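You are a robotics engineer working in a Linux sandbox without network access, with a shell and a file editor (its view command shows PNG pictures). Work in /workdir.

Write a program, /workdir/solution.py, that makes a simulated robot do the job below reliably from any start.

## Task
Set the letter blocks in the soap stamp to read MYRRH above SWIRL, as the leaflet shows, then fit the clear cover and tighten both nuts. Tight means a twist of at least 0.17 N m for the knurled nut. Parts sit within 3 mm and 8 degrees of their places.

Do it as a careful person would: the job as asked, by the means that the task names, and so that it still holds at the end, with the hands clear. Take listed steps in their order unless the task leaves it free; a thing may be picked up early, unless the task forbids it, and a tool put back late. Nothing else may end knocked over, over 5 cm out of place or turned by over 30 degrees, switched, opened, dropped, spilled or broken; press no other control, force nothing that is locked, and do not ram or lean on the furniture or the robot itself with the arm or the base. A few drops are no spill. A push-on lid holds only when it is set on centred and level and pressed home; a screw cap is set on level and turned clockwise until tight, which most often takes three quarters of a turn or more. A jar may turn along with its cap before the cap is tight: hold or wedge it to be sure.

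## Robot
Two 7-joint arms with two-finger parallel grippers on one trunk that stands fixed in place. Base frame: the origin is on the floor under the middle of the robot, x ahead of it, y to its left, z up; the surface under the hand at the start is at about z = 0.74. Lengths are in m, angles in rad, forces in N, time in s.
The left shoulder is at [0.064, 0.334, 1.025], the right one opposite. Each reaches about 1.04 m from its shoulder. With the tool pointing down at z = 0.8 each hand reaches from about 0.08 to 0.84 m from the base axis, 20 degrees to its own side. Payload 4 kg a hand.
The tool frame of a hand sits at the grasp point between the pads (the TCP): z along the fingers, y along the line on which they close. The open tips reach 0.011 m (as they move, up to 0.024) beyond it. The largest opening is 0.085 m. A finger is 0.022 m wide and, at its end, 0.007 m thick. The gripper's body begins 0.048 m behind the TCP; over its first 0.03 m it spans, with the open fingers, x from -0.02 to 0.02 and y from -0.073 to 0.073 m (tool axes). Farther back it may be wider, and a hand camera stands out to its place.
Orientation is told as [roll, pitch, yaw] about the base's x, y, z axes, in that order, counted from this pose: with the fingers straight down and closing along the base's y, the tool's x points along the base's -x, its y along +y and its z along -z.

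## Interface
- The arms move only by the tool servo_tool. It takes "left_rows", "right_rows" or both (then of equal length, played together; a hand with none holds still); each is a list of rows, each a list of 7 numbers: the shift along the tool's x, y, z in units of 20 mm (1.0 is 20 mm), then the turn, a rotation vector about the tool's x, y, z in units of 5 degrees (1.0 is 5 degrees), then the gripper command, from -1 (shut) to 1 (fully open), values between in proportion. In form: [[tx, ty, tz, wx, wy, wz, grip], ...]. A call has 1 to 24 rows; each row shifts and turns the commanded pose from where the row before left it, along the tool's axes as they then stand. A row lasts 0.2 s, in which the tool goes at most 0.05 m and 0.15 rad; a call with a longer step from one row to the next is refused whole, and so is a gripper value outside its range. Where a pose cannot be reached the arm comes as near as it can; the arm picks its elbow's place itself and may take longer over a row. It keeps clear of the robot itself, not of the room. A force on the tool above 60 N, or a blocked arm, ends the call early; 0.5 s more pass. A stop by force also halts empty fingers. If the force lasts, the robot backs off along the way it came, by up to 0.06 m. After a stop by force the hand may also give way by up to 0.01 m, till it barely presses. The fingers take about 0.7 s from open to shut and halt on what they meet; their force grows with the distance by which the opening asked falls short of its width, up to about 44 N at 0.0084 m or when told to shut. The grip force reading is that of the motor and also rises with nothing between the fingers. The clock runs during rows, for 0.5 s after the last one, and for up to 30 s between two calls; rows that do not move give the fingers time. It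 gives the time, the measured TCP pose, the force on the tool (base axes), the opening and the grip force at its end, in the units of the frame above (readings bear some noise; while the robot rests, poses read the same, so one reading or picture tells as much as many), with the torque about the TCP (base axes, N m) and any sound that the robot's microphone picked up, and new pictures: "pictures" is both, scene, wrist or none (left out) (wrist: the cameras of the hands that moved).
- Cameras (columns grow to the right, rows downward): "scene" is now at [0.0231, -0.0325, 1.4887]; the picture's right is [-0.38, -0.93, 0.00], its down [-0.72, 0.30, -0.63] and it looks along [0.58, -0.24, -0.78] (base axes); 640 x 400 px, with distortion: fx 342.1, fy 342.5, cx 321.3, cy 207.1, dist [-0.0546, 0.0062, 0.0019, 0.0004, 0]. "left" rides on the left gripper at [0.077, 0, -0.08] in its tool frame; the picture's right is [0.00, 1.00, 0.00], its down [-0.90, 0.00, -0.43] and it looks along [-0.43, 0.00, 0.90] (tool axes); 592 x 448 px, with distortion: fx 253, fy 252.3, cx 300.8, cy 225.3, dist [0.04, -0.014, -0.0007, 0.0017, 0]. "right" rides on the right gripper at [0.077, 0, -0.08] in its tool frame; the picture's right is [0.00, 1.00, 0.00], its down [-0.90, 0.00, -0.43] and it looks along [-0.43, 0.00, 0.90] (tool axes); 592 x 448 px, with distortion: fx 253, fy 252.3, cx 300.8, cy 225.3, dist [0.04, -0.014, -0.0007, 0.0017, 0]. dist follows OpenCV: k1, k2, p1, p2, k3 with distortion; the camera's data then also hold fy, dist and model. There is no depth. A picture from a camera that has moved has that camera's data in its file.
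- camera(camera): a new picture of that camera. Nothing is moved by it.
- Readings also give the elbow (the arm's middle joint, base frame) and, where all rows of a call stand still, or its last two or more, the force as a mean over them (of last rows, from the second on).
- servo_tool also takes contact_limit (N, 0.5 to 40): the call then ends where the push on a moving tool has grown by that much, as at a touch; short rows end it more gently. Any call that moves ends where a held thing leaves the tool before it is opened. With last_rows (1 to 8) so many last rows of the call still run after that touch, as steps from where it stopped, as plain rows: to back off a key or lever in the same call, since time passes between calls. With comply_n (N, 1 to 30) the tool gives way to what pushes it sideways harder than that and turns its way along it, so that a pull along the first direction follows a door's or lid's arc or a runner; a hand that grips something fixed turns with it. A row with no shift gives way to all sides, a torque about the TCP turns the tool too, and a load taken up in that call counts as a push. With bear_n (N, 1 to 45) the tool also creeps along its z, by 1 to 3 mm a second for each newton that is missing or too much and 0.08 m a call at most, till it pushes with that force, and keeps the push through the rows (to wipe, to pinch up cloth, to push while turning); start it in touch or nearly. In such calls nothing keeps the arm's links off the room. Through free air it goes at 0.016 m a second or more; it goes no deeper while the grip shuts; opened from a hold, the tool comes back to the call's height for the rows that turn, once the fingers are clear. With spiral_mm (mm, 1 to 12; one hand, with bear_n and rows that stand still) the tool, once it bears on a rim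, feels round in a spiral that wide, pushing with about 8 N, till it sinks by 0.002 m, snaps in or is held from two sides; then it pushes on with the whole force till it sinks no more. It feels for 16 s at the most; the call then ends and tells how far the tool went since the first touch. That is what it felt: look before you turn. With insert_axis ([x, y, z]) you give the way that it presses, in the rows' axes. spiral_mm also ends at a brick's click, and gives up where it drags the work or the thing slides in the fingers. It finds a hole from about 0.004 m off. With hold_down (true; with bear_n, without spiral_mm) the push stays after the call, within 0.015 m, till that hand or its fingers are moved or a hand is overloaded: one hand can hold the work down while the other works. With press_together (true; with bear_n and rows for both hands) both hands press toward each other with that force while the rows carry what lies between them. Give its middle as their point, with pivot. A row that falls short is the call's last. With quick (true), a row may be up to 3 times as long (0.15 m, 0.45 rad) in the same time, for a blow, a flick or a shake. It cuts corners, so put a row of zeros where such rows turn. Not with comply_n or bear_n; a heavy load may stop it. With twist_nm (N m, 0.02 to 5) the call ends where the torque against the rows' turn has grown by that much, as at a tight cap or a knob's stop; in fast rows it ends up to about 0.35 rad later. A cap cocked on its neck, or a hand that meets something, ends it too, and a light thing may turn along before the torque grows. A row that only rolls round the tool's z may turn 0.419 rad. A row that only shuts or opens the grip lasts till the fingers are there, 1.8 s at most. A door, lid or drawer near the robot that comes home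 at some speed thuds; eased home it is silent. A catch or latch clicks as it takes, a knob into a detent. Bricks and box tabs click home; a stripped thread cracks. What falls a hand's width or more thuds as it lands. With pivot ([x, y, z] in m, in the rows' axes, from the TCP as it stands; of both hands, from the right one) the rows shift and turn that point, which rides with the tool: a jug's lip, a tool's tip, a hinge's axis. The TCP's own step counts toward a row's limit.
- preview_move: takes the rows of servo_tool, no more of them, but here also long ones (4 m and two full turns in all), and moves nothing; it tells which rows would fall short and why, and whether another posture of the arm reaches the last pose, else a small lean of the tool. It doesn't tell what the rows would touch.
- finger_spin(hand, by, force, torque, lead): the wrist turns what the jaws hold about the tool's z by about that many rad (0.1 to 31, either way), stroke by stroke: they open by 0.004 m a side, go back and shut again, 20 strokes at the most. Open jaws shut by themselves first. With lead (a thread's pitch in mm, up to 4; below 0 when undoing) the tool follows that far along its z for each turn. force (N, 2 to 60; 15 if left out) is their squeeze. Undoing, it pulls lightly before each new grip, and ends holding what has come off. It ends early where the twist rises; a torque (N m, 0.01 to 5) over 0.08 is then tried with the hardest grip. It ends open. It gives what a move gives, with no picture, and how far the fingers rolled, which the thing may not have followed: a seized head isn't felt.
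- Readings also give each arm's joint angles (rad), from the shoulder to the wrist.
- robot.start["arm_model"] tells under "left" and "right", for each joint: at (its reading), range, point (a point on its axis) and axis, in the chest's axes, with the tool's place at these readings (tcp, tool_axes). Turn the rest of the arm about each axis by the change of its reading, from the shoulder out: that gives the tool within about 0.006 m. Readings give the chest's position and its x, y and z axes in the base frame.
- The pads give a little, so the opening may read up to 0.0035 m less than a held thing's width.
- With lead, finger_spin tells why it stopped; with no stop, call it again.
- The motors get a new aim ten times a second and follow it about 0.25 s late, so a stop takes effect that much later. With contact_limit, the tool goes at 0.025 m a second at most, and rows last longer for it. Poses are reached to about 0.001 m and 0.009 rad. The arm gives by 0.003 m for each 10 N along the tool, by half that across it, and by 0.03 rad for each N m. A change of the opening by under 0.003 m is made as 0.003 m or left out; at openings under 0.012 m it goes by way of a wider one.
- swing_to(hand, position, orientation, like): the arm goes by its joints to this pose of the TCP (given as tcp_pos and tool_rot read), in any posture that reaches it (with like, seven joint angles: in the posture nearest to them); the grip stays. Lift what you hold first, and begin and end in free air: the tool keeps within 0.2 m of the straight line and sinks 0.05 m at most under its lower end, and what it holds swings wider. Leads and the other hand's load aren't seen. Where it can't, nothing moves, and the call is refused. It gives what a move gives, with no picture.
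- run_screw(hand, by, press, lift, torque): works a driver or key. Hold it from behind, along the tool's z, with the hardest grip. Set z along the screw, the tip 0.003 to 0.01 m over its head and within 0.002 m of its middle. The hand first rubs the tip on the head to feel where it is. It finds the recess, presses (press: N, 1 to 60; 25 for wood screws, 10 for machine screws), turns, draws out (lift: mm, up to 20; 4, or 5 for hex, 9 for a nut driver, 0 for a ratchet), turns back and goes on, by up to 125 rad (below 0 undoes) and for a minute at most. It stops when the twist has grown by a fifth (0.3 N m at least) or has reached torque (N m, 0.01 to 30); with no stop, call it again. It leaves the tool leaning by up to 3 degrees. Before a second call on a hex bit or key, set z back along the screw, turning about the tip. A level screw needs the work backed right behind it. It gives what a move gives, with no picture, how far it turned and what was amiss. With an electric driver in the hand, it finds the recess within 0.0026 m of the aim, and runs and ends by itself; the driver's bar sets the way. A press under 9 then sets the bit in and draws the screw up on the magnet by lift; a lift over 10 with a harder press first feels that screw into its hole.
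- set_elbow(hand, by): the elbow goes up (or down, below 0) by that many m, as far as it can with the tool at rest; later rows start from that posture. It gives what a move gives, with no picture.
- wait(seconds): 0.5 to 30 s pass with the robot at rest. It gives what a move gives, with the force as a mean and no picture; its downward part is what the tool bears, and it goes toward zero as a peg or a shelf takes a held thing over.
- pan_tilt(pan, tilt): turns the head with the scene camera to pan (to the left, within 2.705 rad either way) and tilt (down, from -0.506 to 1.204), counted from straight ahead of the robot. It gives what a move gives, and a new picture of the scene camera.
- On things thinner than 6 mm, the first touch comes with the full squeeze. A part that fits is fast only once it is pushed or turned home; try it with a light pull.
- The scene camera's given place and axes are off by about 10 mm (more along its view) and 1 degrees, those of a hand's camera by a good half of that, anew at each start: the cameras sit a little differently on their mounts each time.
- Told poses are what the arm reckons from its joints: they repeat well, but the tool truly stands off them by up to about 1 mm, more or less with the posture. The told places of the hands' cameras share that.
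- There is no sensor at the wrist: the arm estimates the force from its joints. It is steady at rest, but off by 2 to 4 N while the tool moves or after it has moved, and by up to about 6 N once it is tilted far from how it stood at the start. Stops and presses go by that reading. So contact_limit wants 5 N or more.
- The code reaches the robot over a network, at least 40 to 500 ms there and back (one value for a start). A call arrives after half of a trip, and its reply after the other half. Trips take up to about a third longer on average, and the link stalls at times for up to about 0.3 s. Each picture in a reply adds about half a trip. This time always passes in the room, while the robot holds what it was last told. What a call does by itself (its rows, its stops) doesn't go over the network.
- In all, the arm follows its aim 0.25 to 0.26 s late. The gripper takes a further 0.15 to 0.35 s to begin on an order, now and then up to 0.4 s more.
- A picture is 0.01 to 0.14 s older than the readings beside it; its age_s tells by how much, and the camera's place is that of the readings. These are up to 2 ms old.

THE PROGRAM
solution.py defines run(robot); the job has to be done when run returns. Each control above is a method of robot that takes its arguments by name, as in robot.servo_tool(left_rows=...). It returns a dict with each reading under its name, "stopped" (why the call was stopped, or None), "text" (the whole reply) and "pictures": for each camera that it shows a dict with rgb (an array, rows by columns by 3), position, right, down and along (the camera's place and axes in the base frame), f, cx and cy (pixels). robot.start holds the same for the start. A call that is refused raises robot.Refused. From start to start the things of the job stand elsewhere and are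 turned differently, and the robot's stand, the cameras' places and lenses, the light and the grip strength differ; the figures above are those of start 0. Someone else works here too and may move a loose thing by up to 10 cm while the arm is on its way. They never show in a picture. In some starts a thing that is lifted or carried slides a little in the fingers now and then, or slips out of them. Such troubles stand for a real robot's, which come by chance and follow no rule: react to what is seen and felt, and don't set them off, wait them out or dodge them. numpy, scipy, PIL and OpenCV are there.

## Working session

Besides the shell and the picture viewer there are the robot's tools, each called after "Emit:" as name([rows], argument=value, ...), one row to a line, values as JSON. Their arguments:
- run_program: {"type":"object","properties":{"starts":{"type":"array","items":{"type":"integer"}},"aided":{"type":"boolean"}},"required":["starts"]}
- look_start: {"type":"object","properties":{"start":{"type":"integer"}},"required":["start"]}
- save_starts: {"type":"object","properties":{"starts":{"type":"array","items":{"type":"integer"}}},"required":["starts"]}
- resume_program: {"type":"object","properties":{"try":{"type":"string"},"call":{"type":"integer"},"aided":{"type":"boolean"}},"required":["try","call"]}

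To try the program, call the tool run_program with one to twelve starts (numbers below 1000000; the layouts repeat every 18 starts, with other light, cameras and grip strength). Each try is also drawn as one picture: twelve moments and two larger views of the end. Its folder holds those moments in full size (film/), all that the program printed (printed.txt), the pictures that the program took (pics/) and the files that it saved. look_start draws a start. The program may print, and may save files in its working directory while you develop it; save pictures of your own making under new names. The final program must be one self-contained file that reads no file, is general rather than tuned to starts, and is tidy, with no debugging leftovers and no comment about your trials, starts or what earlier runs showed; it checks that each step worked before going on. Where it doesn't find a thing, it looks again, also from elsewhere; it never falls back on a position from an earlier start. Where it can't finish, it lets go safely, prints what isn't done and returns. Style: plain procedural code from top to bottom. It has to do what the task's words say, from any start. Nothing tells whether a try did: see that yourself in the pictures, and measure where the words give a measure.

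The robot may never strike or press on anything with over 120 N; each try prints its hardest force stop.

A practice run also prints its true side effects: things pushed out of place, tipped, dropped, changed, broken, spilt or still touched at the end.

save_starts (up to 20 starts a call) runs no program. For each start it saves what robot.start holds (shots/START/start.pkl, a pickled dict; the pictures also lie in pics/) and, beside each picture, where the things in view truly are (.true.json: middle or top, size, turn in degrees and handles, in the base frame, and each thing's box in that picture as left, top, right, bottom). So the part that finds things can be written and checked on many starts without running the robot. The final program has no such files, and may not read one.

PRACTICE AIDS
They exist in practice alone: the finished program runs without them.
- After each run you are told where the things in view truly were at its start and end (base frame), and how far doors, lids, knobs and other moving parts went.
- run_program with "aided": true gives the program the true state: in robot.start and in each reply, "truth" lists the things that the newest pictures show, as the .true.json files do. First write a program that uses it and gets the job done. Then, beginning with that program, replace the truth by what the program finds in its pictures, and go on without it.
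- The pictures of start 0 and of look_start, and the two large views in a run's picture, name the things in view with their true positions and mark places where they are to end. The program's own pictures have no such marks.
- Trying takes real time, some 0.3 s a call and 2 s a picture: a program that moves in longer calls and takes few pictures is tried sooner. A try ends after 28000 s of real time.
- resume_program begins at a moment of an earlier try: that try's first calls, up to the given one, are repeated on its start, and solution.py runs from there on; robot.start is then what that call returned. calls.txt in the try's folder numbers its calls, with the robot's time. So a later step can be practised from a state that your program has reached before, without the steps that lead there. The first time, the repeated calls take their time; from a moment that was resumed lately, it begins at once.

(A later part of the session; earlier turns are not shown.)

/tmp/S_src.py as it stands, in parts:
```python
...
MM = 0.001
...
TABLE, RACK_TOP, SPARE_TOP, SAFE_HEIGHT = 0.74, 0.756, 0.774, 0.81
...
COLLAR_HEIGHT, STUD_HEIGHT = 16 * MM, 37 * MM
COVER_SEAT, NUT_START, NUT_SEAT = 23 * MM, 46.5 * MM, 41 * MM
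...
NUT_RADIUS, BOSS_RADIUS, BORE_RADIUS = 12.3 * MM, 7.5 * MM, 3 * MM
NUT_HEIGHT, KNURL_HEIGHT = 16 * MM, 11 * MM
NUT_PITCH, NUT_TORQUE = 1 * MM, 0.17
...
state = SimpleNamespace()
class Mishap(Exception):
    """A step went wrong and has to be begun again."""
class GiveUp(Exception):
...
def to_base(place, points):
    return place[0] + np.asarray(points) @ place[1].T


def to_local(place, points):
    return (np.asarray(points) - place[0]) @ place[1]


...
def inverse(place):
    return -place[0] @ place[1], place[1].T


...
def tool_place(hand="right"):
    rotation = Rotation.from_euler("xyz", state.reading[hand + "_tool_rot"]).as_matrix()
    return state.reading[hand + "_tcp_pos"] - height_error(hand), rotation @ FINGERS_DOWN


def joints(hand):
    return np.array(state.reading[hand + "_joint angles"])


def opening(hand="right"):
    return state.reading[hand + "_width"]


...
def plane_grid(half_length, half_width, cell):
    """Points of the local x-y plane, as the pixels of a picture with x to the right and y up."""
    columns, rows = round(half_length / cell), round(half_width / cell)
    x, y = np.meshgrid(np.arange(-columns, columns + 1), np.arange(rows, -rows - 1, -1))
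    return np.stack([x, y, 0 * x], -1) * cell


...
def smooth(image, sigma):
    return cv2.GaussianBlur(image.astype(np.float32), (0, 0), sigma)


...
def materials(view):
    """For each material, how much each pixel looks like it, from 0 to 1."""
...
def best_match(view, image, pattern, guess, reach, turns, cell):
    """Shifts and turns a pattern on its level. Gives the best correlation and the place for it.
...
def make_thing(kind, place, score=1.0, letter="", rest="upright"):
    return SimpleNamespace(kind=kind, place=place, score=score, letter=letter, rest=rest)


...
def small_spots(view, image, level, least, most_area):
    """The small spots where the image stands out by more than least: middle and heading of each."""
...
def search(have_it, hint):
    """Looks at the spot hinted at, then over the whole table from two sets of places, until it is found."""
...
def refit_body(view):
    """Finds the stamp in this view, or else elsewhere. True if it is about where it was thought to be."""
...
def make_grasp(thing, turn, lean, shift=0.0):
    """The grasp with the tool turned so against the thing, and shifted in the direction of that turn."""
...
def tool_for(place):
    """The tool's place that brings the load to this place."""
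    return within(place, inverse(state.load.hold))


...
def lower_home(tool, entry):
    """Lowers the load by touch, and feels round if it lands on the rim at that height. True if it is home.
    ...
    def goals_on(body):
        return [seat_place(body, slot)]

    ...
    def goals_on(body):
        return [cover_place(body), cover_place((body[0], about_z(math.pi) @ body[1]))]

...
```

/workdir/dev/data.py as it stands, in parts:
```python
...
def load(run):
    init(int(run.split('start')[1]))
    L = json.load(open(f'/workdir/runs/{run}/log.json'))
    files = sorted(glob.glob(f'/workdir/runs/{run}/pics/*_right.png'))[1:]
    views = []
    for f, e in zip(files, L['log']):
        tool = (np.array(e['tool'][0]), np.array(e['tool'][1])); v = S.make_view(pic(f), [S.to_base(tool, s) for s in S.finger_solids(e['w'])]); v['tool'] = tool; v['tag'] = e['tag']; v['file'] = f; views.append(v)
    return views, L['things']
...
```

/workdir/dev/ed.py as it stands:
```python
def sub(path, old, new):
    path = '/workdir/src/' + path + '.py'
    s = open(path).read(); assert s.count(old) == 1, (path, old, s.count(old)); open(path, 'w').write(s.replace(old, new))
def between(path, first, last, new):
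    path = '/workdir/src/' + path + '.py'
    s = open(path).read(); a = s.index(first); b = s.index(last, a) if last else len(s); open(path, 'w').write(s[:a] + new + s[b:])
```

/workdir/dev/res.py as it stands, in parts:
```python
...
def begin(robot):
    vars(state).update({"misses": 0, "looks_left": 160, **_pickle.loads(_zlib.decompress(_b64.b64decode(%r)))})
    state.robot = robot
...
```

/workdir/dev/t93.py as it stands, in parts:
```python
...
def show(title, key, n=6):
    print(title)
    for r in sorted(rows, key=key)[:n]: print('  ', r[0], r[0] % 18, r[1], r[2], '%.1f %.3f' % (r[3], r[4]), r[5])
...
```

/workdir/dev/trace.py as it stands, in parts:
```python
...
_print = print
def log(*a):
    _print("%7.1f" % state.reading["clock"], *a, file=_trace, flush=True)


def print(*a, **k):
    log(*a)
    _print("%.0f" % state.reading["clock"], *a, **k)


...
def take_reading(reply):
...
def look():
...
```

View /tmp/v.png

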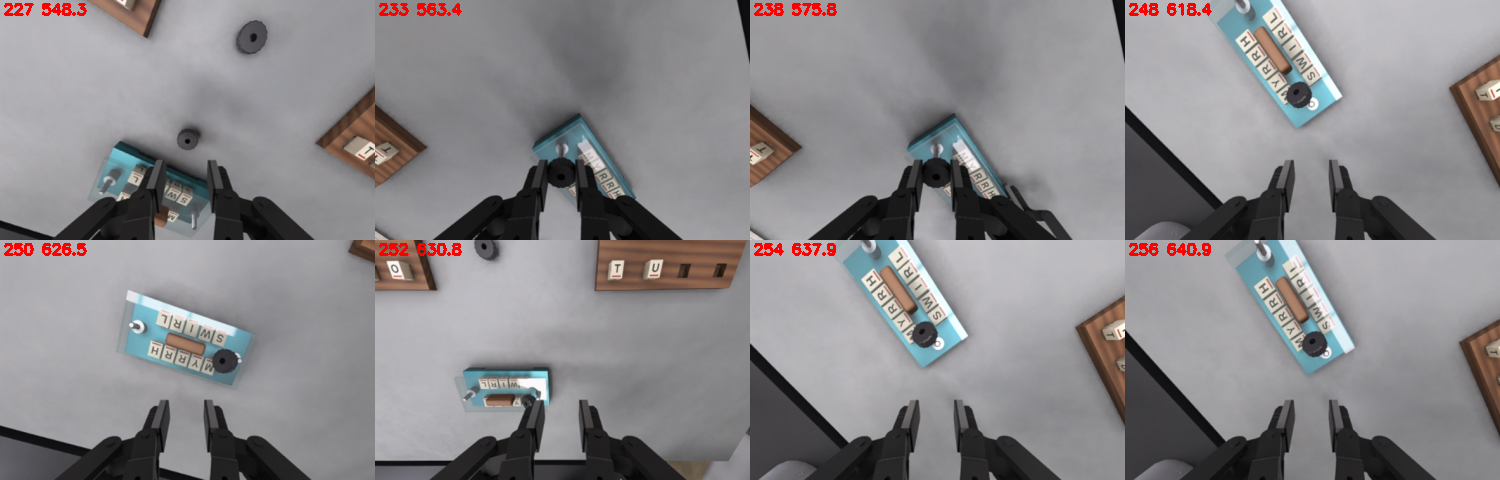

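```bash
cd /workdir/dev; cat > e120.py <<'EOF'
from ed import sub
sub('p4', '''def find_bores(view):
    """The middles of the round holes in grey things that are as high as a nut."""
    darkness, bores = materials(view)["darkness"], []
    round_hole = smooth(np.linalg.norm(plane_grid(5.5 * MM, 5.5 * MM, 0.25 * MM), axis=2) > BORE_RADIUS, 3)
    for spot, _ in small_spots(view, darkness, TABLE + NUT_HEIGHT, 0.25, 80 * MM ** 2):
        score, (bore, _) = best_match(view, -darkness, lambda _: round_hole, (spot, np.eye(3)), 2 * MM, [0], 0.25 * MM)
''', '''def match_bore(view, guess, reach):
    """How well a round hole like a nut's shows near this point, and where its middle is."""
    round_hole = smooth(np.linalg.norm(plane_grid(5.5 * MM, 5.5 * MM, 0.25 * MM), axis=2) > BORE_RADIUS, 3)
    score, (bore, _) = best_match(view, -materials(view)["darkness"], lambda _: round_hole, (guess, np.eye(3)),
                                  reach, [0], 0.25 * MM)
    return score, bore


def find_bores(view):
    """The middles of the round holes in grey things that are as high as a nut."""
    bores = []
    for spot, _ in small_spots(view, materials(view)["darkness"], TABLE + NUT_HEIGHT, 0.25, 80 * MM ** 2):
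        score, bore = match_bore(view, spot, 2 * MM)
''')
sub('p7', '''def spin(angle, torque):''', '''def nut_slide(view):
    """How far the held nut shows from where it is thought to be, along the pads; None if its bore does not show.

    The light falls on the far wall of the bore, so that its dark middle shows a little toward the camera.
    """
    score, bore = match_bore(view, to_base(tool_place(), state.load.hold[0]), 6 * MM)
    log("bore", round(score, 2), ((to_local(tool_place(), bore) - state.load.hold[0]) / MM).round(2))
    return to_local(tool_place(), bore)[0] - state.load.hold[0][0] - 0.9 * MM if score > 0.85 else None


def spin(angle, torque):''')
sub('p7', '''    if not refit_body(look()):
        raise Mishap("the stamp has moved")
    tool = tool_for(goals_on(state.body)[0])
    if not lower_home(tool, STUD_HEIGHT + NUT_HEIGHT - NUT_START):
        raise Mishap("the nut did not go onto the stud")
''', '''    view = look()
    if not refit_body(view):
        raise Mishap("the stamp has moved")
    state.load.hold[0][0] += np.clip(nut_slide(view) or 0.0, -1.5 * MM, 1.5 * MM)
    tool = tool_for(goals_on(state.body)[0])
    if not lower_home(tool, STUD_HEIGHT + NUT_HEIGHT - NUT_START):
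        raise Mishap("the nut did not go onto the stud")
    nut_slide(look())
''')
EOF
python3 e120.py; cd ..; cat dev/res.py; cat dev/mk.sh; cat dev/trace.py 2>/dev/null | head -80
```

```text
"""res.py run clock [extra files]: builds solution.py to go on from a dumped state; prints the call number"""
import sys, glob, base64, subprocess
run, clock = sys.argv[1], float(sys.argv[2])
f = min(glob.glob(f'/workdir/runs/{run}/state_*.pkl'), key=lambda f: abs(float(f[-10:-4]) - clock)); clock = float(f[-10:-4])
call = [l.split()[0] for l in open(f'/workdir/runs/{run}/calls.txt') if l[0].isdigit() and float(l.split()[1]) <= clock + 0.06][-1]
open('/tmp/resume.py', 'w').write('''

import base64 as _b64
def begin(robot):
    vars(state).update({"misses": 0, "looks_left": 160, **_pickle.loads(_zlib.decompress(_b64.b64decode(%r)))})
    state.robot = robot
def get_to_know_the_table(): pass
_park = park
def park(hand):
    globals()["park"] = _park
''' % base64.b64encode(open(f, 'rb').read()).decode())
subprocess.run(['/workdir/dev/mk.sh', '/tmp/resume.py'] + sys.argv[3:]); print(run, clock, 'call', call)
#!/bin/bash
cd /workdir && cat src/p?.py dev/trace.py "$@" > solution.py && python3 -c "import solution"


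# ---- development aids (not part of the final program)
import pickle as _pickle, zlib as _zlib, sys as _sys, time as _time
_trace = open("trace.txt", "w")
_print = print


def log(*a):
    _print("%7.1f" % state.reading["clock"], *a, file=_trace, flush=True)


def print(*a, **k):
    log(*a)
    _print("%.0f" % state.reading["clock"], *a, **k)


def _wrap(name, fmt):
    fn = globals()[name]

    def inner(*a, **k):
        try:
            log(">" + name, fmt(*a, **k))
        except Exception as e:
            log(">" + name, "?", e)
        return fn(*a, **k)
    globals()[name] = inner


def _th(t):
    return "%s %s %s %s %d s%.2f" % (t.kind, t.letter, t.rest, t.place[0].round(4), np.degrees(heading(t.place[1][:, 0])), t.score)


def _dump():
    d = {k: v for k, v in vars(state).items() if k != "robot"}
    d["reading"] = {k: v for k, v in d["reading"].items() if k not in ("pictures", "truth")}
    open("state_%06.1f.pkl" % state.reading["clock"], "wb").write(_zlib.compress(_pickle.dumps(d)))
    return ""


_wrap("take", lambda t, g: _th(t) + " turn %.2f lean %.2f room %.3f" % (g.turn, g.lean, g.room))
_wrap("put_down", lambda *a, **k: state.load.thing.kind)
_wrap("search", lambda f, h: (_sys._getframe(2).f_code.co_name, h.round(3)))
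_wrap("raise_up", _th)
_wrap("rescue", lambda k, t: (k, state.lost_at.round(3)))
_wrap("unscrew", lambda: "")
_wrap("move_stamp", lambda e: (e, _th(stamp())))
_wrap("set_block", lambda s: TEXT[s] + _dump())
_wrap("fit_cover", _dump)
_wrap("tighten_nut", _dump)
_take_reading = take_reading


def take_reading(reply):
    s = reply.get("stopped")
    if s and not any(w in s for w in ("as at a touch", "grew by", "changed by as much", "twist at the wrist rose", "it sank and bears")):
        log("STOPPED", s[:200], reply.get("right_tcp_pos"))
    e = reply.get("right_elbow")
    if e is not None and -e[1] > 0.52 + 1.5 * max(0, e[0] - 0.3):
        log("ELBOW", e, _sys._getframe(2).f_code.co_name, _sys._getframe(3).f_code.co_name, reply["right_tcp_pos"])
    for line in reply.get("text", "").splitlines():
        if any(w in line for w in ("leant", "rammed", "struck", "blocked", "knock")):
            log("LEANT", line[:160], _sys._getframe(1).f_code.co_name, _sys._getframe(2).f_code.co_name, _sys._getframe(3).f_code.co_name, reply.get("right_tcp_pos"), reply.get("right_tool_rot"))
    if reply.get("sound"):
        log("SOUND", reply["sound"])
    return _take_reading(reply)


_know = get_to_know_the_table


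def get_to_know_the_table():
    _know()
    log("errors", (state.errors * 1e3).round(1), _th(stamp()), [(f[0].round(3), round(h, 2)) for f, h in state.leaflets])
    log("things", "".join(sorted(t.letter for t in state.things if t.kind == "block")), "".join(sorted(t.letter for t in state.things if t.kind == "spare")),
        [(t.kind, t.rest) for t in state.things if not t.letter])


_look = look
_looks = []
```

```bash
cd /workdir; cat > /tmp/probe.py <<'EOF'

def run(robot):
    begin(robot)
    take_reading(robot.wait(seconds=0.5))
    view = look()
    cv2.imwrite("down.png", (np.sqrt(view["rgb"].clip(0, 1)) * 255).astype(np.uint8)[..., ::-1])
    nut = make_thing("nut", (np.zeros(3), np.eye(3)))
    state.load = SimpleNamespace(hold=inverse(make_grasp(nut, 0.0, 0.0).tool))
    print(state.load.hold[0], nut_slide(view), opening())
EOF
python3 dev/res.py 061_start4041 513.7 /tmp/probe.py; sed -n 80,140p dev/trace.py
```

```text
061_start4041 513.7 call 211
_looks = []


def look():
    view = _look()
    f = _sys._getframe(1)
    _looks.append(dict(who=f.f_code.co_name + "<" + f.f_back.f_code.co_name, clock=state.reading["clock"], tool=tool_place(), width=opening(), errors=state.errors,
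                       told=view["told"], blinds=view["blinds"], things=list(state.things), leaflets=state.leaflets,
                       body=state.body, filled=list(state.filled), covered=state.covered, nutted=list(state.nutted), load=state.load))
    _pickle.dump(_looks, open("looks.pkl", "wb"))
    return view


_glide = glide
_ways = []


def glide(*places, hand="right", **k):
    before, start = joints(hand), state.aim[hand]
    ok = _glide(*places, hand=hand, **k)
    if len(places) > 2:
        _ways.append((before, [start, *places], joints(hand), state.reading["right_elbow"], ok))
        _pickle.dump(_ways, open("ways.pkl", "wb"))
    return ok


_swing = swing


def swing(hand, place, angles):
    c = swept(hand, joints(hand), angles)
    low, near = c[:, 2].min(), leaflet_clearance(c).min()
    if (low < SAFE_HEIGHT - 0.006 or near < 0.008) and _sys._getframe(1).f_code.co_name != "follow":
        log("SWING low %.3f leaflet %.3f" % (low, near), hand, tool_place(hand)[0].round(3), place[0].round(3), _sys._getframe(2).f_code.co_name)
    return _swing(hand, place, angles)


_travel = travel


def travel(place, hand="right", then=()):
    n = len(_glides)
    ok = _travel(place, hand, then)
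    if len(_glides) > n + 1:
        log("travel with glides", _glides[n:], ok)
    return ok


_glides = []
_glide2 = glide


def glide(*places, hand="right", **k):
    _glides.append((_sys._getframe(1).f_code.co_name, round(float(places[-1][0][2] - state.aim[hand][0][2]), 3)))
    return _glide2(*places, hand=hand, **k)
```

Emit:
resume_program(try="061_start4041", call=240)

```text
start 4041: the program crashed; ended at 583 s after 2 calls; force stops 0; side effects: st frame is still touched; st nut1 is still touched; picture: runs/062_start4041/film.png
truly, at the start (base frame, m): stamp body middle [0.368, -0.115, 0.768], turned -113.0 degrees; letter m block middle [0.6, -0.271, 0.754], turned 94.0 degrees; letter r block middle [0.65, -0.197, 0.754], turned 169.0 degrees; letter r block middle [0.545, -0.185, 0.754], turned 163.0 degrees; letter h block middle [0.427, 0.026, 0.754], turned 77.0 degrees; letter s block middle [0.555, -0.312, 0.754], turned -68.0 degrees; letter w block middle [0.707, -0.521, 0.754], turned 127.0 degrees; letter i block middle [0.673, -0.277, 0.754], turned -32.0 degrees; letter r block middle [0.389, -0.582, 0.754], turned 105.0 degrees; letter l block middle [0.477, -0.061, 0.754], turned -67.0 degrees; stamp cover middle [0.391, -0.411, 0.755], turned -105.0 degrees; knurled nut middle [0.587, -0.221, 0.748], turned 117.0 degrees; knurled nut middle [0.469, -0.22, 0.748], turned -69.0 degrees; letter n block middle [0.56, -0.068, 0.759], turned -90.0 degrees; letter e block middle [0.616, -0.022, 0.759], turned -90.0 degrees; letter o block middle [0.56, -0.114, 0.759], turned -90.0 degrees
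truly, at the end (base frame, m): stamp body middle [0.386, -0.22, 0.768], turned -90.0 degrees; letter m block middle [0.368, -0.253, 0.76], turned 90.0 degrees; letter y block middle [0.368, -0.236, 0.761], turned 90.0 degrees; letter r block middle [0.368, -0.203, 0.761], turned 90.0 degrees; letter r block middle [0.368, -0.219, 0.761], turned 90.0 degrees; letter h block middle [0.368, -0.186, 0.761], turned 90.0 degrees; letter s block middle [0.404, -0.253, 0.76], turned 90.0 degrees; letter w block middle [0.404, -0.236, 0.76], turned 90.0 degrees; letter i block middle [0.404, -0.219, 0.76], turned 90.0 degrees; letter r block middle [0.404, -0.203, 0.761], turned 90.0 degrees; letter l block middle [0.404, -0.187, 0.761], turned 90.0 degrees; stamp cover middle [0.386, -0.22, 0.79], turned -90.0 degrees; knurled nut middle [0.587, -0.221, 0.748], turned 117.0 degrees; knurled nut middle [0.386, -0.278, 0.797], turned 132.0 degrees; letter o block middle [0.56, -0.114, 0.759], turned -90.0 degrees; letter n block middle [0.56, -0.068, 0.759], turned -90.0 degrees
Traceback (most recent call last):
  File "solution.py", line 2220, in run
    view = look()
  File "solution.py", line 2155, in look
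    view = _look()
  File "solution.py", line 407, in look
    return {**make_view(picture, blinds), "mount": to_base(tool_place(), CAMERA_MOUNT) + height_error()}
              ~~~~~~~~~^^^^^^^^^^^^^^^^^
  File "solution.py", line 391, in make_view
    if state.cast is None:
       ^^^^^^^^^^
AttributeError: 'types.SimpleNamespace' object has no attribute 'cast'. Did you mean: 'chest'?
```

```bash
cd /workdir; cat > /tmp/probe.py <<'EOF'

def run(robot):
    begin(robot)
    state.cast = None
    take_reading(robot.wait(seconds=0.5))
    view = look()
    cv2.imwrite("down.png", (np.sqrt(view["rgb"].clip(0, 1)) * 255).astype(np.uint8)[..., ::-1])
    nut = make_thing("nut", (np.zeros(3), np.eye(3)))
    state.load = SimpleNamespace(hold=inverse(make_grasp(nut, 0.0, 0.0).tool))
    print(state.load.hold[0], nut_slide(view), opening(), tool_place()[0], joints("right"))
    r = robot.finger_spin(hand="right", by=4*math.pi, force=15, torque=0.187, lead=1.0)
    print(r["text"])
EOF
python3 dev/res.py 061_start4041 513.7 /tmp/probe.py
```

```text
061_start4041 513.7 call 211
```

Emit:
resume_program(try="061_start4041", call=240)

```text
start 4041: the program ran to its end; ended at 642 s after 3 calls; force stops 0; side effects: st frame is still touched; picture: runs/063_start4041/film.png
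truly, at the start (base frame, m): stamp body middle [0.368, -0.115, 0.768], turned -113.0 degrees; letter m block middle [0.6, -0.271, 0.754], turned 94.0 degrees; letter r block middle [0.65, -0.197, 0.754], turned 169.0 degrees; letter r block middle [0.545, -0.185, 0.754], turned 163.0 degrees; letter h block middle [0.427, 0.026, 0.754], turned 77.0 degrees; letter s block middle [0.555, -0.312, 0.754], turned -68.0 degrees; letter w block middle [0.707, -0.521, 0.754], turned 127.0 degrees; letter i block middle [0.673, -0.277, 0.754], turned -32.0 degrees; letter r block middle [0.389, -0.582, 0.754], turned 105.0 degrees; letter l block middle [0.477, -0.061, 0.754], turned -67.0 degrees; stamp cover middle [0.391, -0.411, 0.755], turned -105.0 degrees; knurled nut middle [0.587, -0.221, 0.748], turned 117.0 degrees; knurled nut middle [0.469, -0.22, 0.748], turned -69.0 degrees; letter n block middle [0.56, -0.068, 0.759], turned -90.0 degrees; letter e block middle [0.616, -0.022, 0.759], turned -90.0 degrees; letter o block middle [0.56, -0.114, 0.759], turned -90.0 degrees
truly, at the end (base frame, m): stamp body middle [0.386, -0.219, 0.768], turned -90.0 degrees; letter m block middle [0.369, -0.252, 0.76], turned 90.0 degrees; letter y block middle [0.368, -0.236, 0.76], turned 90.0 degrees; letter r block middle [0.368, -0.203, 0.76], turned 90.0 degrees; letter r block middle [0.368, -0.219, 0.76], turned 90.0 degrees; letter h block middle [0.368, -0.186, 0.76], turned 90.0 degrees; letter s block middle [0.404, -0.253, 0.76], turned 90.0 degrees; letter w block middle [0.404, -0.236, 0.76], turned 90.0 degrees; letter i block middle [0.404, -0.219, 0.76], turned 90.0 degrees; letter r block middle [0.404, -0.203, 0.76], turned 90.0 degrees; letter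 l block middle [0.404, -0.187, 0.76], turned 90.0 degrees; stamp cover middle [0.386, -0.22, 0.79], turned -90.0 degrees; knurled nut middle [0.587, -0.221, 0.748], turned 117.0 degrees; knurled nut middle [0.387, -0.277, 0.795], turned 132.0 degrees; letter o block middle [0.56, -0.114, 0.759], turned -90.0 degrees; letter n block middle [0.56, -0.068, 0.759], turned -90.0 degrees
582 [0.         0.         0.01281846] -0.0013545724424254564 0.0244 [ 0.3864     -0.2782      0.81603644] [ 0.878  0.635  1.028  2.227 -0.843  0.749 -1.431]
582 clock: 641.6
left_tcp_pos: [0.3862, -0.1562, 0.7642]
left_tool_rot: [-0.002, -0.597, -1.566]
left_wrist_force: [-0.3, -3.2, -2.6]
left_mean force: [-1.18, -2.58, -2.48]
left_torque: [0.38, -0.08, 0.33]
left_width: 0.07
left_grasp_force: 41.5
left_joint angles: [0.901, 0.852, 0.208, 1.855, -1.621, 0.559, -0.881]
left_elbow: [0.2609, 0.0851, 1.3008]
right_tcp_pos: [0.3864, -0.2775, 0.8154]
right_tool_rot: [0.005, -0.005, 0.973]
right_wrist_force: [-1.1, -0.3, 0.4]
right_mean force: [-1.04, -0.3, 0.56]
right_torque: [0.05, -0.31, -0.16]
right_width: 0.0364
right_grasp_force: 0.0
right_joint angles: [0.693, 0.531, 0.737, 2.224, -0.649, 0.609, -1.641]
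right_elbow: [0.2311, -0.197, 1.3851]
chest position: [-0.0, -0.0, 1.0248]
chest axes: [[1.0, 0.0, 0.0], [0.0, 1.0, 0.0], [0.0, 0.0, 1.0]]
head pan, tilt: [-0.407, 0.965]
fingers rolled: 12.566
strokes: 5
```

```bash
cd /workdir; cat > /tmp/probe.py <<'EOF'

def run(robot):
    print(robot.start["text"])
    r = robot.finger_spin(hand="right", by=4*math.pi, force=15, torque=1.1 * NUT_TORQUE, lead=1.0)
    print(r["text"])
EOF
python3 dev/res.py 061_start4041 513.7 /tmp/probe.py
```

```text
061_start4041 513.7 call 211
```

Emit:
resume_program(try="061_start4041", call=240)

```text
start 4041: the program crashed; ended at 581 s after 0 calls; force stops 0; side effects: st frame is still touched; st nut1 is still touched; picture: runs/064_start4041/film.png
truly, at the start (base frame, m): stamp body middle [0.368, -0.115, 0.768], turned -113.0 degrees; letter m block middle [0.6, -0.271, 0.754], turned 94.0 degrees; letter r block middle [0.65, -0.197, 0.754], turned 169.0 degrees; letter r block middle [0.545, -0.185, 0.754], turned 163.0 degrees; letter h block middle [0.427, 0.026, 0.754], turned 77.0 degrees; letter s block middle [0.555, -0.312, 0.754], turned -68.0 degrees; letter w block middle [0.707, -0.521, 0.754], turned 127.0 degrees; letter i block middle [0.673, -0.277, 0.754], turned -32.0 degrees; letter r block middle [0.389, -0.582, 0.754], turned 105.0 degrees; letter l block middle [0.477, -0.061, 0.754], turned -67.0 degrees; stamp cover middle [0.391, -0.411, 0.755], turned -105.0 degrees; knurled nut middle [0.587, -0.221, 0.748], turned 117.0 degrees; knurled nut middle [0.469, -0.22, 0.748], turned -69.0 degrees; letter n block middle [0.56, -0.068, 0.759], turned -90.0 degrees; letter e block middle [0.616, -0.022, 0.759], turned -90.0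 degrees; letter o block middle [0.56, -0.114, 0.759], turned -90.0 degrees
truly, at the end (base frame, m): stamp body middle [0.386, -0.22, 0.768], turned -90.0 degrees; letter m block middle [0.368, -0.253, 0.76], turned 90.0 degrees; letter y block middle [0.368, -0.236, 0.76], turned 90.0 degrees; letter r block middle [0.368, -0.203, 0.761], turned 90.0 degrees; letter r block middle [0.368, -0.219, 0.76], turned 90.0 degrees; letter h block middle [0.368, -0.186, 0.761], turned 90.0 degrees; letter s block middle [0.404, -0.253, 0.76], turned 90.0 degrees; letter w block middle [0.404, -0.236, 0.76], turned 90.0 degrees; letter i block middle [0.404, -0.219, 0.76], turned 90.0 degrees; letter r block middle [0.404, -0.203, 0.76], turned 90.0 degrees; letter l block middle [0.404, -0.187, 0.76], turned 90.0 degrees; stamp cover middle [0.386, -0.22, 0.79], turned -90.0 degrees; knurled nut middle [0.587, -0.221, 0.748], turned 117.0 degrees; knurled nut middle [0.386, -0.278, 0.797], turned 132.0 degrees; letter o block middle [0.56, -0.114, 0.759], turned -90.0 degrees; letter n block middle [0.56, -0.068, 0.759], turned -90.0 degrees
Traceback (most recent call last):
  File "solution.py", line 2218, in run
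    print(robot.start["text"])
    ~~~~~^^^^^^^^^^^^^^^^^^^^^
  File "solution.py", line 2085, in print
    log(*a)
    ~~~^^^^
  File "solution.py", line 2081, in log
    _print("%7.1f" % state.reading["clock"], *a, file=_trace, flush=True)
                     ^^^^^^^^^^^^^
AttributeError: 'types.SimpleNamespace' object has no attribute 'reading'
```

```bash
cd /workdir; cat > /tmp/probe.py <<'EOF'

def run(robot):
    _print(robot.start["text"])
    r = robot.finger_spin(hand="right", by=4*math.pi, force=15, torque=1.1 * NUT_TORQUE, lead=1.0)
    _print(r["text"])
EOF
python3 dev/res.py 061_start4041 513.7 /tmp/probe.py
```

```text
061_start4041 513.7 call 211
```

Emit:
resume_program(try="061_start4041", call=240)

```text
start 4041: the program ran to its end; ended at 601 s after 1 calls; force stops 0; side effects: st frame is still touched; st nut1 is still touched; picture: runs/065_start4041/film.png
truly, at the start (base frame, m): stamp body middle [0.368, -0.115, 0.768], turned -113.0 degrees; letter m block middle [0.6, -0.271, 0.754], turned 94.0 degrees; letter r block middle [0.65, -0.197, 0.754], turned 169.0 degrees; letter r block middle [0.545, -0.185, 0.754], turned 163.0 degrees; letter h block middle [0.427, 0.026, 0.754], turned 77.0 degrees; letter s block middle [0.555, -0.312, 0.754], turned -68.0 degrees; letter w block middle [0.707, -0.521, 0.754], turned 127.0 degrees; letter i block middle [0.673, -0.277, 0.754], turned -32.0 degrees; letter r block middle [0.389, -0.582, 0.754], turned 105.0 degrees; letter l block middle [0.477, -0.061, 0.754], turned -67.0 degrees; stamp cover middle [0.391, -0.411, 0.755], turned -105.0 degrees; knurled nut middle [0.587, -0.221, 0.748], turned 117.0 degrees; knurled nut middle [0.469, -0.22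, 0.748], turned -69.0 degrees; letter n block middle [0.56, -0.068, 0.759], turned -90.0 degrees; letter e block middle [0.616, -0.022, 0.759], turned -90.0 degrees; letter o block middle [0.56, -0.114, 0.759], turned -90.0 degrees
truly, at the end (base frame, m): stamp body middle [0.386, -0.22, 0.768], turned -90.0 degrees; letter m block middle [0.368, -0.253, 0.76], turned 90.0 degrees; letter y block middle [0.368, -0.236, 0.76], turned 90.0 degrees; letter r block middle [0.368, -0.203, 0.761], turned 90.0 degrees; letter r block middle [0.368, -0.22, 0.76], turned 90.0 degrees; letter h block middle [0.368, -0.187, 0.761], turned 90.0 degrees; letter s block middle [0.404, -0.253, 0.76], turned 90.0 degrees; letter w block middle [0.404, -0.237, 0.76], turned 90.0 degrees; letter i block middle [0.404, -0.22, 0.76], turned 90.0 degrees; letter r block middle [0.404, -0.203, 0.76], turned 90.0 degrees; letter l block middle [0.404, -0.187, 0.76], turned 90.0 degrees; stamp cover middle [0.385, -0.219, 0.79], turned -90.0 degrees; knurled nut middle [0.587, -0.221, 0.748], turned 117.0 degrees; knurled nut middle [0.379, -0.268, 0.793], turned 61.0 degrees; letter o block middle [0.56, -0.114, 0.759], turned -90.0 degrees; letter n block middle [0.56, -0.068, 0.759], turned -90.0 degrees
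clock: 580.6
left_tcp_pos: [0.3861, -0.1563, 0.7642]
left_tool_rot: [-0.001, -0.597, -1.564]
left_wrist_force: [-1.1, -0.3, -2.1]
left_torque: [-0.01, -0.26, 0.0]
left_width: 0.07
left_grasp_force: 41.8
left_joint angles: [0.902, 0.852, 0.208, 1.855, -1.623, 0.557, -0.883]
left_elbow: [0.2611, 0.0842, 1.301]
right_tcp_pos: [0.3864, -0.2782, 0.8171]
right_tool_rot: [0.002, 0.0, 0.971]
right_wrist_force: [-1.1, -0.3, -0.6]
right_torque: [0.02, -0.16, 0.11]
right_width: 0.0244
right_grasp_force: 41.9
right_joint angles: [0.878, 0.635, 1.028, 2.225, -0.843, 0.75, -1.433]
right_elbow: [0.229, -0.1398, 1.3599]
right joints allow a turn about the tool's z of: [1.396, -6.283]
chest position: [-0.0, -0.0, 1.0248]
chest axes: [[1.0, 0.0, 0.0], [0.0, 1.0, 0.0], [0.0, 0.0, 1.0]]
head pan, tilt: [-0.407, 0.965]
stopped in row 10 (right hand): the force on the tool changed by as much as was asked; the commanded pose now lies on the row's line, as far along as the tool got
clock: 600.4
left_tcp_pos: [0.386, -0.1568, 0.7643]
left_tool_rot: [-0.002, -0.601, -1.567]
left_wrist_force: [-1.9, -2.9, -1.3]
left_mean force: [-1.42, -4.05, -1.98]
left_torque: [0.28, 0.0, 0.27]
left_width: 0.07
left_grasp_force: 41.0
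left_joint angles: [0.901, 0.852, 0.208, 1.854, -1.623, 0.56, -0.88]
left_elbow: [0.2619, 0.0851, 1.3009]
right_tcp_pos: [0.3887, -0.2754, 0.8296]
right_tool_rot: [-0.002, -0.002, 3.061]
right_wrist_force: [-0.4, 0.0, -0.4]
right_mean force: [-0.28, -0.2, 0.41]
right_torque: [0.04, -0.23, -0.04]
right_width: 0.0
right_grasp_force: 32.0
right_joint angles: [0.473, 0.436, 0.412, 2.192, -0.323, 0.571, 0.099]
right_elbow: [0.2229, -0.253, 1.4049]
chest position: [-0.0, -0.0, 1.0248]
chest axes: [[1.0, 0.0, 0.0], [0.0, 1.0, 0.0], [0.0, 0.0, 1.0]]
head pan, tilt: [-0.407, 0.965]
fingers rolled: 1.047
strokes: 1
stopped: the grip shut on nothing
```

```bash
cd /workdir; ls runs/065_start4041/film runs/063_start4041/film; cat runs/065_start4041/calls.txt | tail -3; grep -h "spin" runs/061*/trace.txt | awk '{print $3}' | sort | uniq -c | sort -rn | head -20
```

```text
runs/063_start4041/film:
00_577s.png
01_577s.png
02_577s.png
03_642s.png
04_642s.png
05_642s.png
06_642s.png
07_642s.png
08_642s.png
09_642s.png
10_642s.png
11_642s.png

runs/065_start4041/film:
00_577s.png
01_577s.png
02_577s.png
03_577s.png
04_577s.png
05_577s.png
06_601s.png
07_601s.png
08_601s.png
09_601s.png
10_601s.png
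11_601s.png
239 577.3 s servo_tool
240 580.6 s servo_tool
241 600.4 s finger_spin
     65 12.566
     20 0.035
     14 0.017
     10 0.192
      9 0.0
      7 0.506
      3 0.209
      2 0.14
      1 12.392
      1 1.047
      1 0.471
      1 0.314
      1 0.279
      1 0.157
```

```bash
cd /workdir; cat > /tmp/probe.py <<'EOF'

def run(robot):
    def show(r):
        _print(r["clock"], r["right_tcp_pos"], r["right_tool_rot"], r["right_width"], r["right_wrist_force"], r["right_torque"], r["right_joint angles"], r.get("fingers rolled"), r.get("strokes"), r["stopped"])
        _print("   ", [(t["name"], t.get("middle")) for t in r.get("truth", []) if "nut" in t["name"]])
    for by in (0.5, 1.0, 2.5, 4 * math.pi):
        show(robot.finger_spin(hand="right", by=by, force=15, torque=1.1 * NUT_TORQUE, lead=1.0))
EOF
python3 dev/res.py 061_start4041 513.7 /tmp/probe.py
```

```text
061_start4041 513.7 call 211
```

Emit:
resume_program(try="061_start4041", call=240)

```text
start 4041: the program ran to its end; ended at 677 s after 4 calls; force stops 0; side effects: st frame is still touched; picture: runs/066_start4041/film.png
truly, at the start (base frame, m): stamp body middle [0.368, -0.115, 0.768], turned -113.0 degrees; letter m block middle [0.6, -0.271, 0.754], turned 94.0 degrees; letter r block middle [0.65, -0.197, 0.754], turned 169.0 degrees; letter r block middle [0.545, -0.185, 0.754], turned 163.0 degrees; letter h block middle [0.427, 0.026, 0.754], turned 77.0 degrees; letter s block middle [0.555, -0.312, 0.754], turned -68.0 degrees; letter w block middle [0.707, -0.521, 0.754], turned 127.0 degrees; letter i block middle [0.673, -0.277, 0.754], turned -32.0 degrees; letter r block middle [0.389, -0.582, 0.754], turned 105.0 degrees; letter l block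 middle [0.477, -0.061, 0.754], turned -67.0 degrees; stamp cover middle [0.391, -0.411, 0.755], turned -105.0 degrees; knurled nut middle [0.587, -0.221, 0.748], turned 117.0 degrees; knurled nut middle [0.469, -0.22, 0.748], turned -69.0 degrees; letter n block middle [0.56, -0.068, 0.759], turned -90.0 degrees; letter e block middle [0.616, -0.022, 0.759], turned -90.0 degrees; letter o block middle [0.56, -0.114, 0.759], turned -90.0 degrees
truly, at the end (base frame, m): stamp body middle [0.386, -0.219, 0.768], turned -90.0 degrees; letter m block middle [0.368, -0.252, 0.76], turned 90.0 degrees; letter y block middle [0.368, -0.236, 0.76], turned 90.0 degrees; letter r block middle [0.368, -0.203, 0.76], turned 90.0 degrees; letter r block middle [0.368, -0.219, 0.76], turned 90.0 degrees; letter h block middle [0.368, -0.186, 0.76], turned 90.0 degrees; letter s block middle [0.404, -0.253, 0.76], turned 90.0 degrees; letter w block middle [0.404, -0.236, 0.76], turned 90.0 degrees; letter i block middle [0.404, -0.219, 0.76], turned 90.0 degrees; letter r block middle [0.404, -0.203, 0.76], turned 90.0 degrees; letter l block middle [0.404, -0.187, 0.76], turned 90.0 degrees; stamp cover middle [0.386, -0.22, 0.79], turned -90.0 degrees; knurled nut middle [0.587, -0.221, 0.748], turned 117.0 degrees; knurled nut middle [0.386, -0.277, 0.794], turned -96.0 degrees; letter o block middle [0.56, -0.114, 0.759], turned -90.0 degrees; letter n block middle [0.56, -0.068, 0.759], turned -90.0 degrees
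586.1 [0.3868, -0.2769, 0.8205] [0.0, 0.004, 0.47] 0.0364 [-1.1, -0.2, -0.1] [0.05, -0.28, 0.0] [0.93, 0.668, 1.114, 2.222, -0.876, 0.806, -1.895] 0.506 1 None
    []
600.1 [0.3865, -0.2774, 0.8206] [0.0, 0.004, 0.533] 0.0364 [-0.1, -0.6, 0.0] [0.04, -0.09, -0.03] [0.911, 0.649, 1.08, 2.222, -0.853, 0.784, -1.857] 0.995 2 None
    []
617.2 [0.3861, -0.2774, 0.8199] [0.002, 0.002, 0.147] 0.0364 [-1.0, 0.8, -0.6] [-0.05, -0.29, 0.0] [0.909, 0.651, 1.08, 2.225, -0.862, 0.784, -2.232] 2.496 2 None
    []
676.4 [0.3867, -0.2777, 0.819] [0.016, 0.007, 0.152] 0.0364 [-1.1, 1.1, 0.0] [-0.15, -0.28, -0.01] [0.806, 0.586, 0.925, 2.217, -0.77, 0.712, -2.323] 12.566 5 None
    []
```

```bash
cd /workdir; cat > dev/t100.py <<'EOF'
import glob, re, numpy as np
rows = []
for p in sorted(glob.glob('/workdir/runs/0[456]*/trace.txt')):
    T = open(p).read().splitlines()
    for i, l in enumerate(T):
        if l[8:].startswith('down'):
            nxt = [s for s in T[i + 1:i + 4] if s[8:].startswith(('spin', 'spiral', '>', 'check', 'refit'))]
            last = l
            if nxt and nxt[0][8:].startswith('spiral'): last = nxt.pop(0)
            if nxt and nxt[0][8:].startswith('spin'):
                d = np.array(re.search(r'\[(.*?)\]', last).group(1).split(), float)[2]
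                z = np.array(re.search(r'\[(.*?)\]', nxt[0]).group(1).split(), float)[2]
                f = re.findall(r'\[(.*?)\]', l)[1].split(',')[2]
                rows.append(((z - 0.8173) * 1e3 - d, p.split('/')[-2], l[:7], d, float(f), last[8:14], nxt[0][8:].split()[1]))
for r in sorted(rows)[::4] + sorted(rows)[-14:]: print('%.1f' % r[0], *r[1:])
print(len(rows))
EOF
python3 dev/t100.py
```

```text
-4.2 045_start32   842.0 0.7 2.2 down [ 12.566
-3.4 049_start222224  1025.0 0.7 1.0 spiral 12.566
-3.2 041_start34   810.9 1.1 2.3 down [ 12.566
-3.0 045_start48   847.0 1.1 -0.6 down [ 12.566
-2.9 041_start32  1225.8 0.1 0.7 spiral 12.566
-2.8 041_start40   990.8 0.1 1.5 down [ 12.566
-2.6 053_start91  1504.1 -0.7 0.2 down [ 12.566
-2.5 054_start126   679.0 0.5 1.1 down [ 12.566
-2.5 054_start131  1042.3 0.6 1.8 down [ 12.566
-2.4 049_start88   603.9 0.4 0.1 down [ 12.566
-2.3 061_start4041   765.0 0.5 2.2 spiral 12.566
-2.2 054_start135   874.7 0.7 2.7 down [ 12.566
-2.2 045_start51   721.7 0.8 0.7 down [ 12.566
-2.2 041_start33   755.2 0.5 3.0 down [ 12.566
-2.1 061_start2030   840.8 0.8 -2.5 down [ 12.566
-2.1 049_start122   737.5 0.4 0.4 down [ 12.566
-2.0 045_start2031   726.8 0.5 -0.1 spiral 12.566
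-1.9 041_start39   855.8 0.4 0.8 spiral 12.566
-1.9 053_start75  1561.9 0.7 0.9 down [ 12.566
-1.9 061_start4005  1012.4 0.7 0.3 down [ 12.566
-1.8 053_start101  1012.5 1.5 0.0 down [ 12.566
-1.7 053_start91  1171.5 0.9 0.0 down [ 12.566
-1.7 041_start37  1138.1 0.6 1.5 down [ 12.566
-1.6 053_start101   709.6 0.5 1.9 down [ 12.566
-1.4 054_start134  1128.3 0.1 0.1 spiral 12.566
-1.4 054_start82   868.9 0.7 0.2 down [ 12.566
-1.4 041_start36   802.5 0.6 4.3 down [ 12.566
-1.2 053_start140   877.1 0.3 -2.3 spiral 12.566
-1.1 054_start82  1198.0 0.8 -0.5 down [ 12.566
-0.9 054_start130  1157.6 0.5 3.3 down [ 12.566
-0.4 041_start30   740.8 0.6 1.1 down [ 12.566
-1.2 045_start51   435.7 0.8 1.5 down [ 12.566
-1.2 049_start122  1081.0 0.5 1.5 down [ 12.566
-1.1 049_start222224  1325.3 0.2 1.8 down [ 12.566
-1.1 054_start82  1198.0 0.8 -0.5 down [ 12.566
-1.1 061_start4039   843.3 0.3 1.8 down [ 12.566
-0.9 045_start49   517.3 0.6 0.6 down [ 12.566
-0.9 053_start75  1210.0 0.1 -0.9 down [ 12.566
-0.9 054_start130  1157.6 0.5 3.3 down [ 12.566
-0.7 053_start136   707.6 0.6 2.5 down [ 12.566
-0.6 041_start39   495.9 0.6 -0.2 down [ 12.566
-0.5 061_start2056   597.8 1.1 2.6 spiral 12.566
-0.4 041_start30   740.8 0.6 1.1 down [ 12.566
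-0.2 045_start49   805.3 0.7 0.7 down [ 12.566
12.4 061_start4041   580.6 -1.2 -0.6 down [ 1.047
123
```

```bash
cd /workdir/dev; cat > e121.py <<'EOF'
from ed import sub
sub('p4', '''def match_bore(view, guess, reach):
    """How well a round hole like a nut's shows near this point, and where its middle is."""
    round_hole = smooth(np.linalg.norm(plane_grid(5.5 * MM, 5.5 * MM, 0.25 * MM), axis=2) > BORE_RADIUS, 3)
    score, (bore, _) = best_match(view, -materials(view)["darkness"], lambda _: round_hole, (guess, np.eye(3)),
                                  reach, [0], 0.25 * MM)
    return score, bore


def find_bores(view):
    """The middles of the round holes in grey things that are as high as a nut."""
    bores = []
    for spot, _ in small_spots(view, materials(view)["darkness"], TABLE + NUT_HEIGHT, 0.25, 80 * MM ** 2):
        score, bore = match_bore(view, spot, 2 * MM)
''', '''def find_bores(view):
    """The middles of the round holes in grey things that are as high as a nut."""
    darkness, bores = materials(view)["darkness"], []
    round_hole = smooth(np.linalg.norm(plane_grid(5.5 * MM, 5.5 * MM, 0.25 * MM), axis=2) > BORE_RADIUS, 3)
    for spot, _ in small_spots(view, darkness, TABLE + NUT_HEIGHT, 0.25, 80 * MM ** 2):
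        score, (bore, _) = best_match(view, -darkness, lambda _: round_hole, (spot, np.eye(3)), 2 * MM, [0], 0.25 * MM)
''')
s = open('/workdir/src/p7.py').read()
a, b = s.index('def nut_slide(view):'), s.index('def spin(angle, torque):')
open('/workdir/src/p7.py', 'w').write(s[:a] + s[b:])
sub('p7', '''    view = look()
    if not refit_body(view):
        raise Mishap("the stamp has moved")
    state.load.hold[0][0] += np.clip(nut_slide(view) or 0.0, -1.5 * MM, 1.5 * MM)
''', '''    if not refit_body(look()):
        raise Mishap("the stamp has moved")
''')
sub('p7', '''    nut_slide(look())
''', '')
EOF
python3 e121.py; cd ..; sed -n '/^def take_reading/,/^def swing/p' src/p1.py; cat > /tmp/probe.py <<'EOF'

def run(robot):
    def show(r):
        _print(r["clock"], r["right_tcp_pos"], r["right_tool_rot"], r["right_width"], r["right_wrist_force"], r["right_torque"], r["right_joint angles"], r.get("fingers rolled"), r.get("strokes"), r["stopped"])
    show(robot.wait(seconds=0.5))
    for by in (4 * math.pi,):
        show(robot.finger_spin(hand="right", by=by, force=15, torque=1.1 * NUT_TORQUE, lead=1.0))
EOF
python3 dev/res.py 061_start4041 513.7 /tmp/probe.py
```

```text
def take_reading(reply):
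    """Keeps the readings, and notices when the load has left the fingers."""
    state.reading = {**state.reading, **reply}
    if state.load and (opening() < state.load.width - 7 * MM or "left the" in (reply["stopped"] or "")):
        state.lost_at, state.load, state.aim["right"] = tool_place()[0], None, tool_place()
        raise Mishap("the part slipped out of the fingers")
    return reply


def servo(hand, rows, **options):
    rows = [[float(value) for value in row] for row in rows]
    return take_reading(state.robot.servo_tool(**{hand + "_rows": rows}, **options))


def still_row(hand):
    return [0, 0, 0, 0, 0, 0, state.grip[hand]]


def set_opening(width, hand="right"):
    state.grip[hand] = min(1.0, 2 * width / FULL_OPENING - 1)
    servo(hand, [still_row(hand)])


def rows_between(first, second, step):
    """The equal shifts and turns, each in the tool's own axes, that lead from one place to another."""
    shift = to_local(first, second[0])
    turn = Rotation.from_matrix(first[1].T @ second[1]).as_rotvec()
    count = max(1, math.ceil(np.linalg.norm(shift) / step), math.ceil(np.linalg.norm(turn) / 0.13))
    turned = Rotation.from_rotvec(np.outer(np.arange(count) / count, turn)).as_matrix()
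    return [[*(shift @ axes / count / 0.02), *(np.degrees(turn / count) / 5)] for axes in turned]


def glide(*places, hand="right", step=0.015, **options):
    """Moves the tool on straight lines through these places. True if it was not stopped."""
    rows = [row + [state.grip[hand]] for first, second in zip([state.aim[hand], *places], places)
            for row in rows_between(first, second, step)]
    for first in range(0, len(rows), 24):
        if servo(hand, rows[first:first + 24], **options)["stopped"]:
            state.aim[hand] = tool_place(hand)
            return False
    state.aim[hand] = places[-1]
    return True


def swing(hand, place, angles):
061_start4041 513.7 call 211
```

Emit:
resume_program(try="061_start4041", call=240)

```text
start 4041: the program ran to its end; ended at 641 s after 2 calls; force stops 0; side effects: st frame is still touched; picture: runs/067_start4041/film.png
truly, at the start (base frame, m): stamp body middle [0.368, -0.115, 0.768], turned -113.0 degrees; letter m block middle [0.6, -0.271, 0.754], turned 94.0 degrees; letter r block middle [0.65, -0.197, 0.754], turned 169.0 degrees; letter r block middle [0.545, -0.185, 0.754], turned 163.0 degrees; letter h block middle [0.427, 0.026, 0.754], turned 77.0 degrees; letter s block middle [0.555, -0.312, 0.754], turned -68.0 degrees; letter w block middle [0.707, -0.521, 0.754], turned 127.0 degrees; letter i block middle [0.673, -0.277, 0.754], turned -32.0 degrees; letter r block middle [0.389, -0.582, 0.754], turned 105.0 degrees; letter l block middle [0.477, -0.061, 0.754], turned -67.0 degrees; stamp cover middle [0.391, -0.411, 0.755], turned -105.0 degrees; knurled nut middle [0.587, -0.221, 0.748], turned 117.0 degrees; knurled nut middle [0.469, -0.22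, 0.748], turned -69.0 degrees; letter n block middle [0.56, -0.068, 0.759], turned -90.0 degrees; letter e block middle [0.616, -0.022, 0.759], turned -90.0 degrees; letter o block middle [0.56, -0.114, 0.759], turned -90.0 degrees
truly, at the end (base frame, m): stamp body middle [0.386, -0.22, 0.768], turned -90.0 degrees; letter m block middle [0.368, -0.252, 0.761], turned 90.0 degrees; letter y block middle [0.368, -0.236, 0.761], turned 90.0 degrees; letter r block middle [0.368, -0.203, 0.761], turned 90.0 degrees; letter r block middle [0.368, -0.219, 0.761], turned 90.0 degrees; letter h block middle [0.368, -0.186, 0.761], turned 90.0 degrees; letter s block middle [0.404, -0.253, 0.76], turned 90.0 degrees; letter w block middle [0.404, -0.236, 0.76], turned 90.0 degrees; letter i block middle [0.404, -0.219, 0.76], turned 90.0 degrees; letter r block middle [0.404, -0.203, 0.76], turned 90.0 degrees; letter l block middle [0.404, -0.187, 0.761], turned 90.0 degrees; stamp cover middle [0.386, -0.22, 0.79], turned -90.0 degrees; knurled nut middle [0.587, -0.221, 0.748], turned 117.0 degrees; knurled nut middle [0.386, -0.278, 0.795], turned 132.0 degrees; letter o block middle [0.56, -0.114, 0.759], turned -90.0 degrees; letter n block middle [0.56, -0.068, 0.759], turned -90.0 degrees
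582.0 [0.3864, -0.2782, 0.8171] [0.002, 0.002, 0.972] 0.0244 [-1.2, -0.3, 0.0] [0.0, -0.18, 0.11] [0.878, 0.635, 1.028, 2.227, -0.843, 0.749, -1.431] None None None
640.9 [0.3862, -0.2778, 0.8151] [0.002, -0.003, 0.977] 0.0364 [-1.0, -0.5, -0.2] [0.14, -0.35, -0.02] [0.7, 0.532, 0.744, 2.225, -0.653, 0.609, -1.634] 12.566 5 None
```

```bash
cd /workdir/dev; cat > e122.py <<'EOF'
from ed import sub
sub('p7', '''    """Turns the nut with the fingers, clockwise if the angle is above 0. True if it ended at this torque."""
''', '''    """Turns the nut with the fingers, clockwise if the angle is above 0. True if it ended at this torque.

    The arm comes to rest first, as the spin goes by the force reading and that is steady only at rest.
    """
    take_reading(state.robot.wait(seconds=0.5))
''')
EOF
python3 e122.py; cd ..; dev/mk.sh
```

```text
(no output)
```

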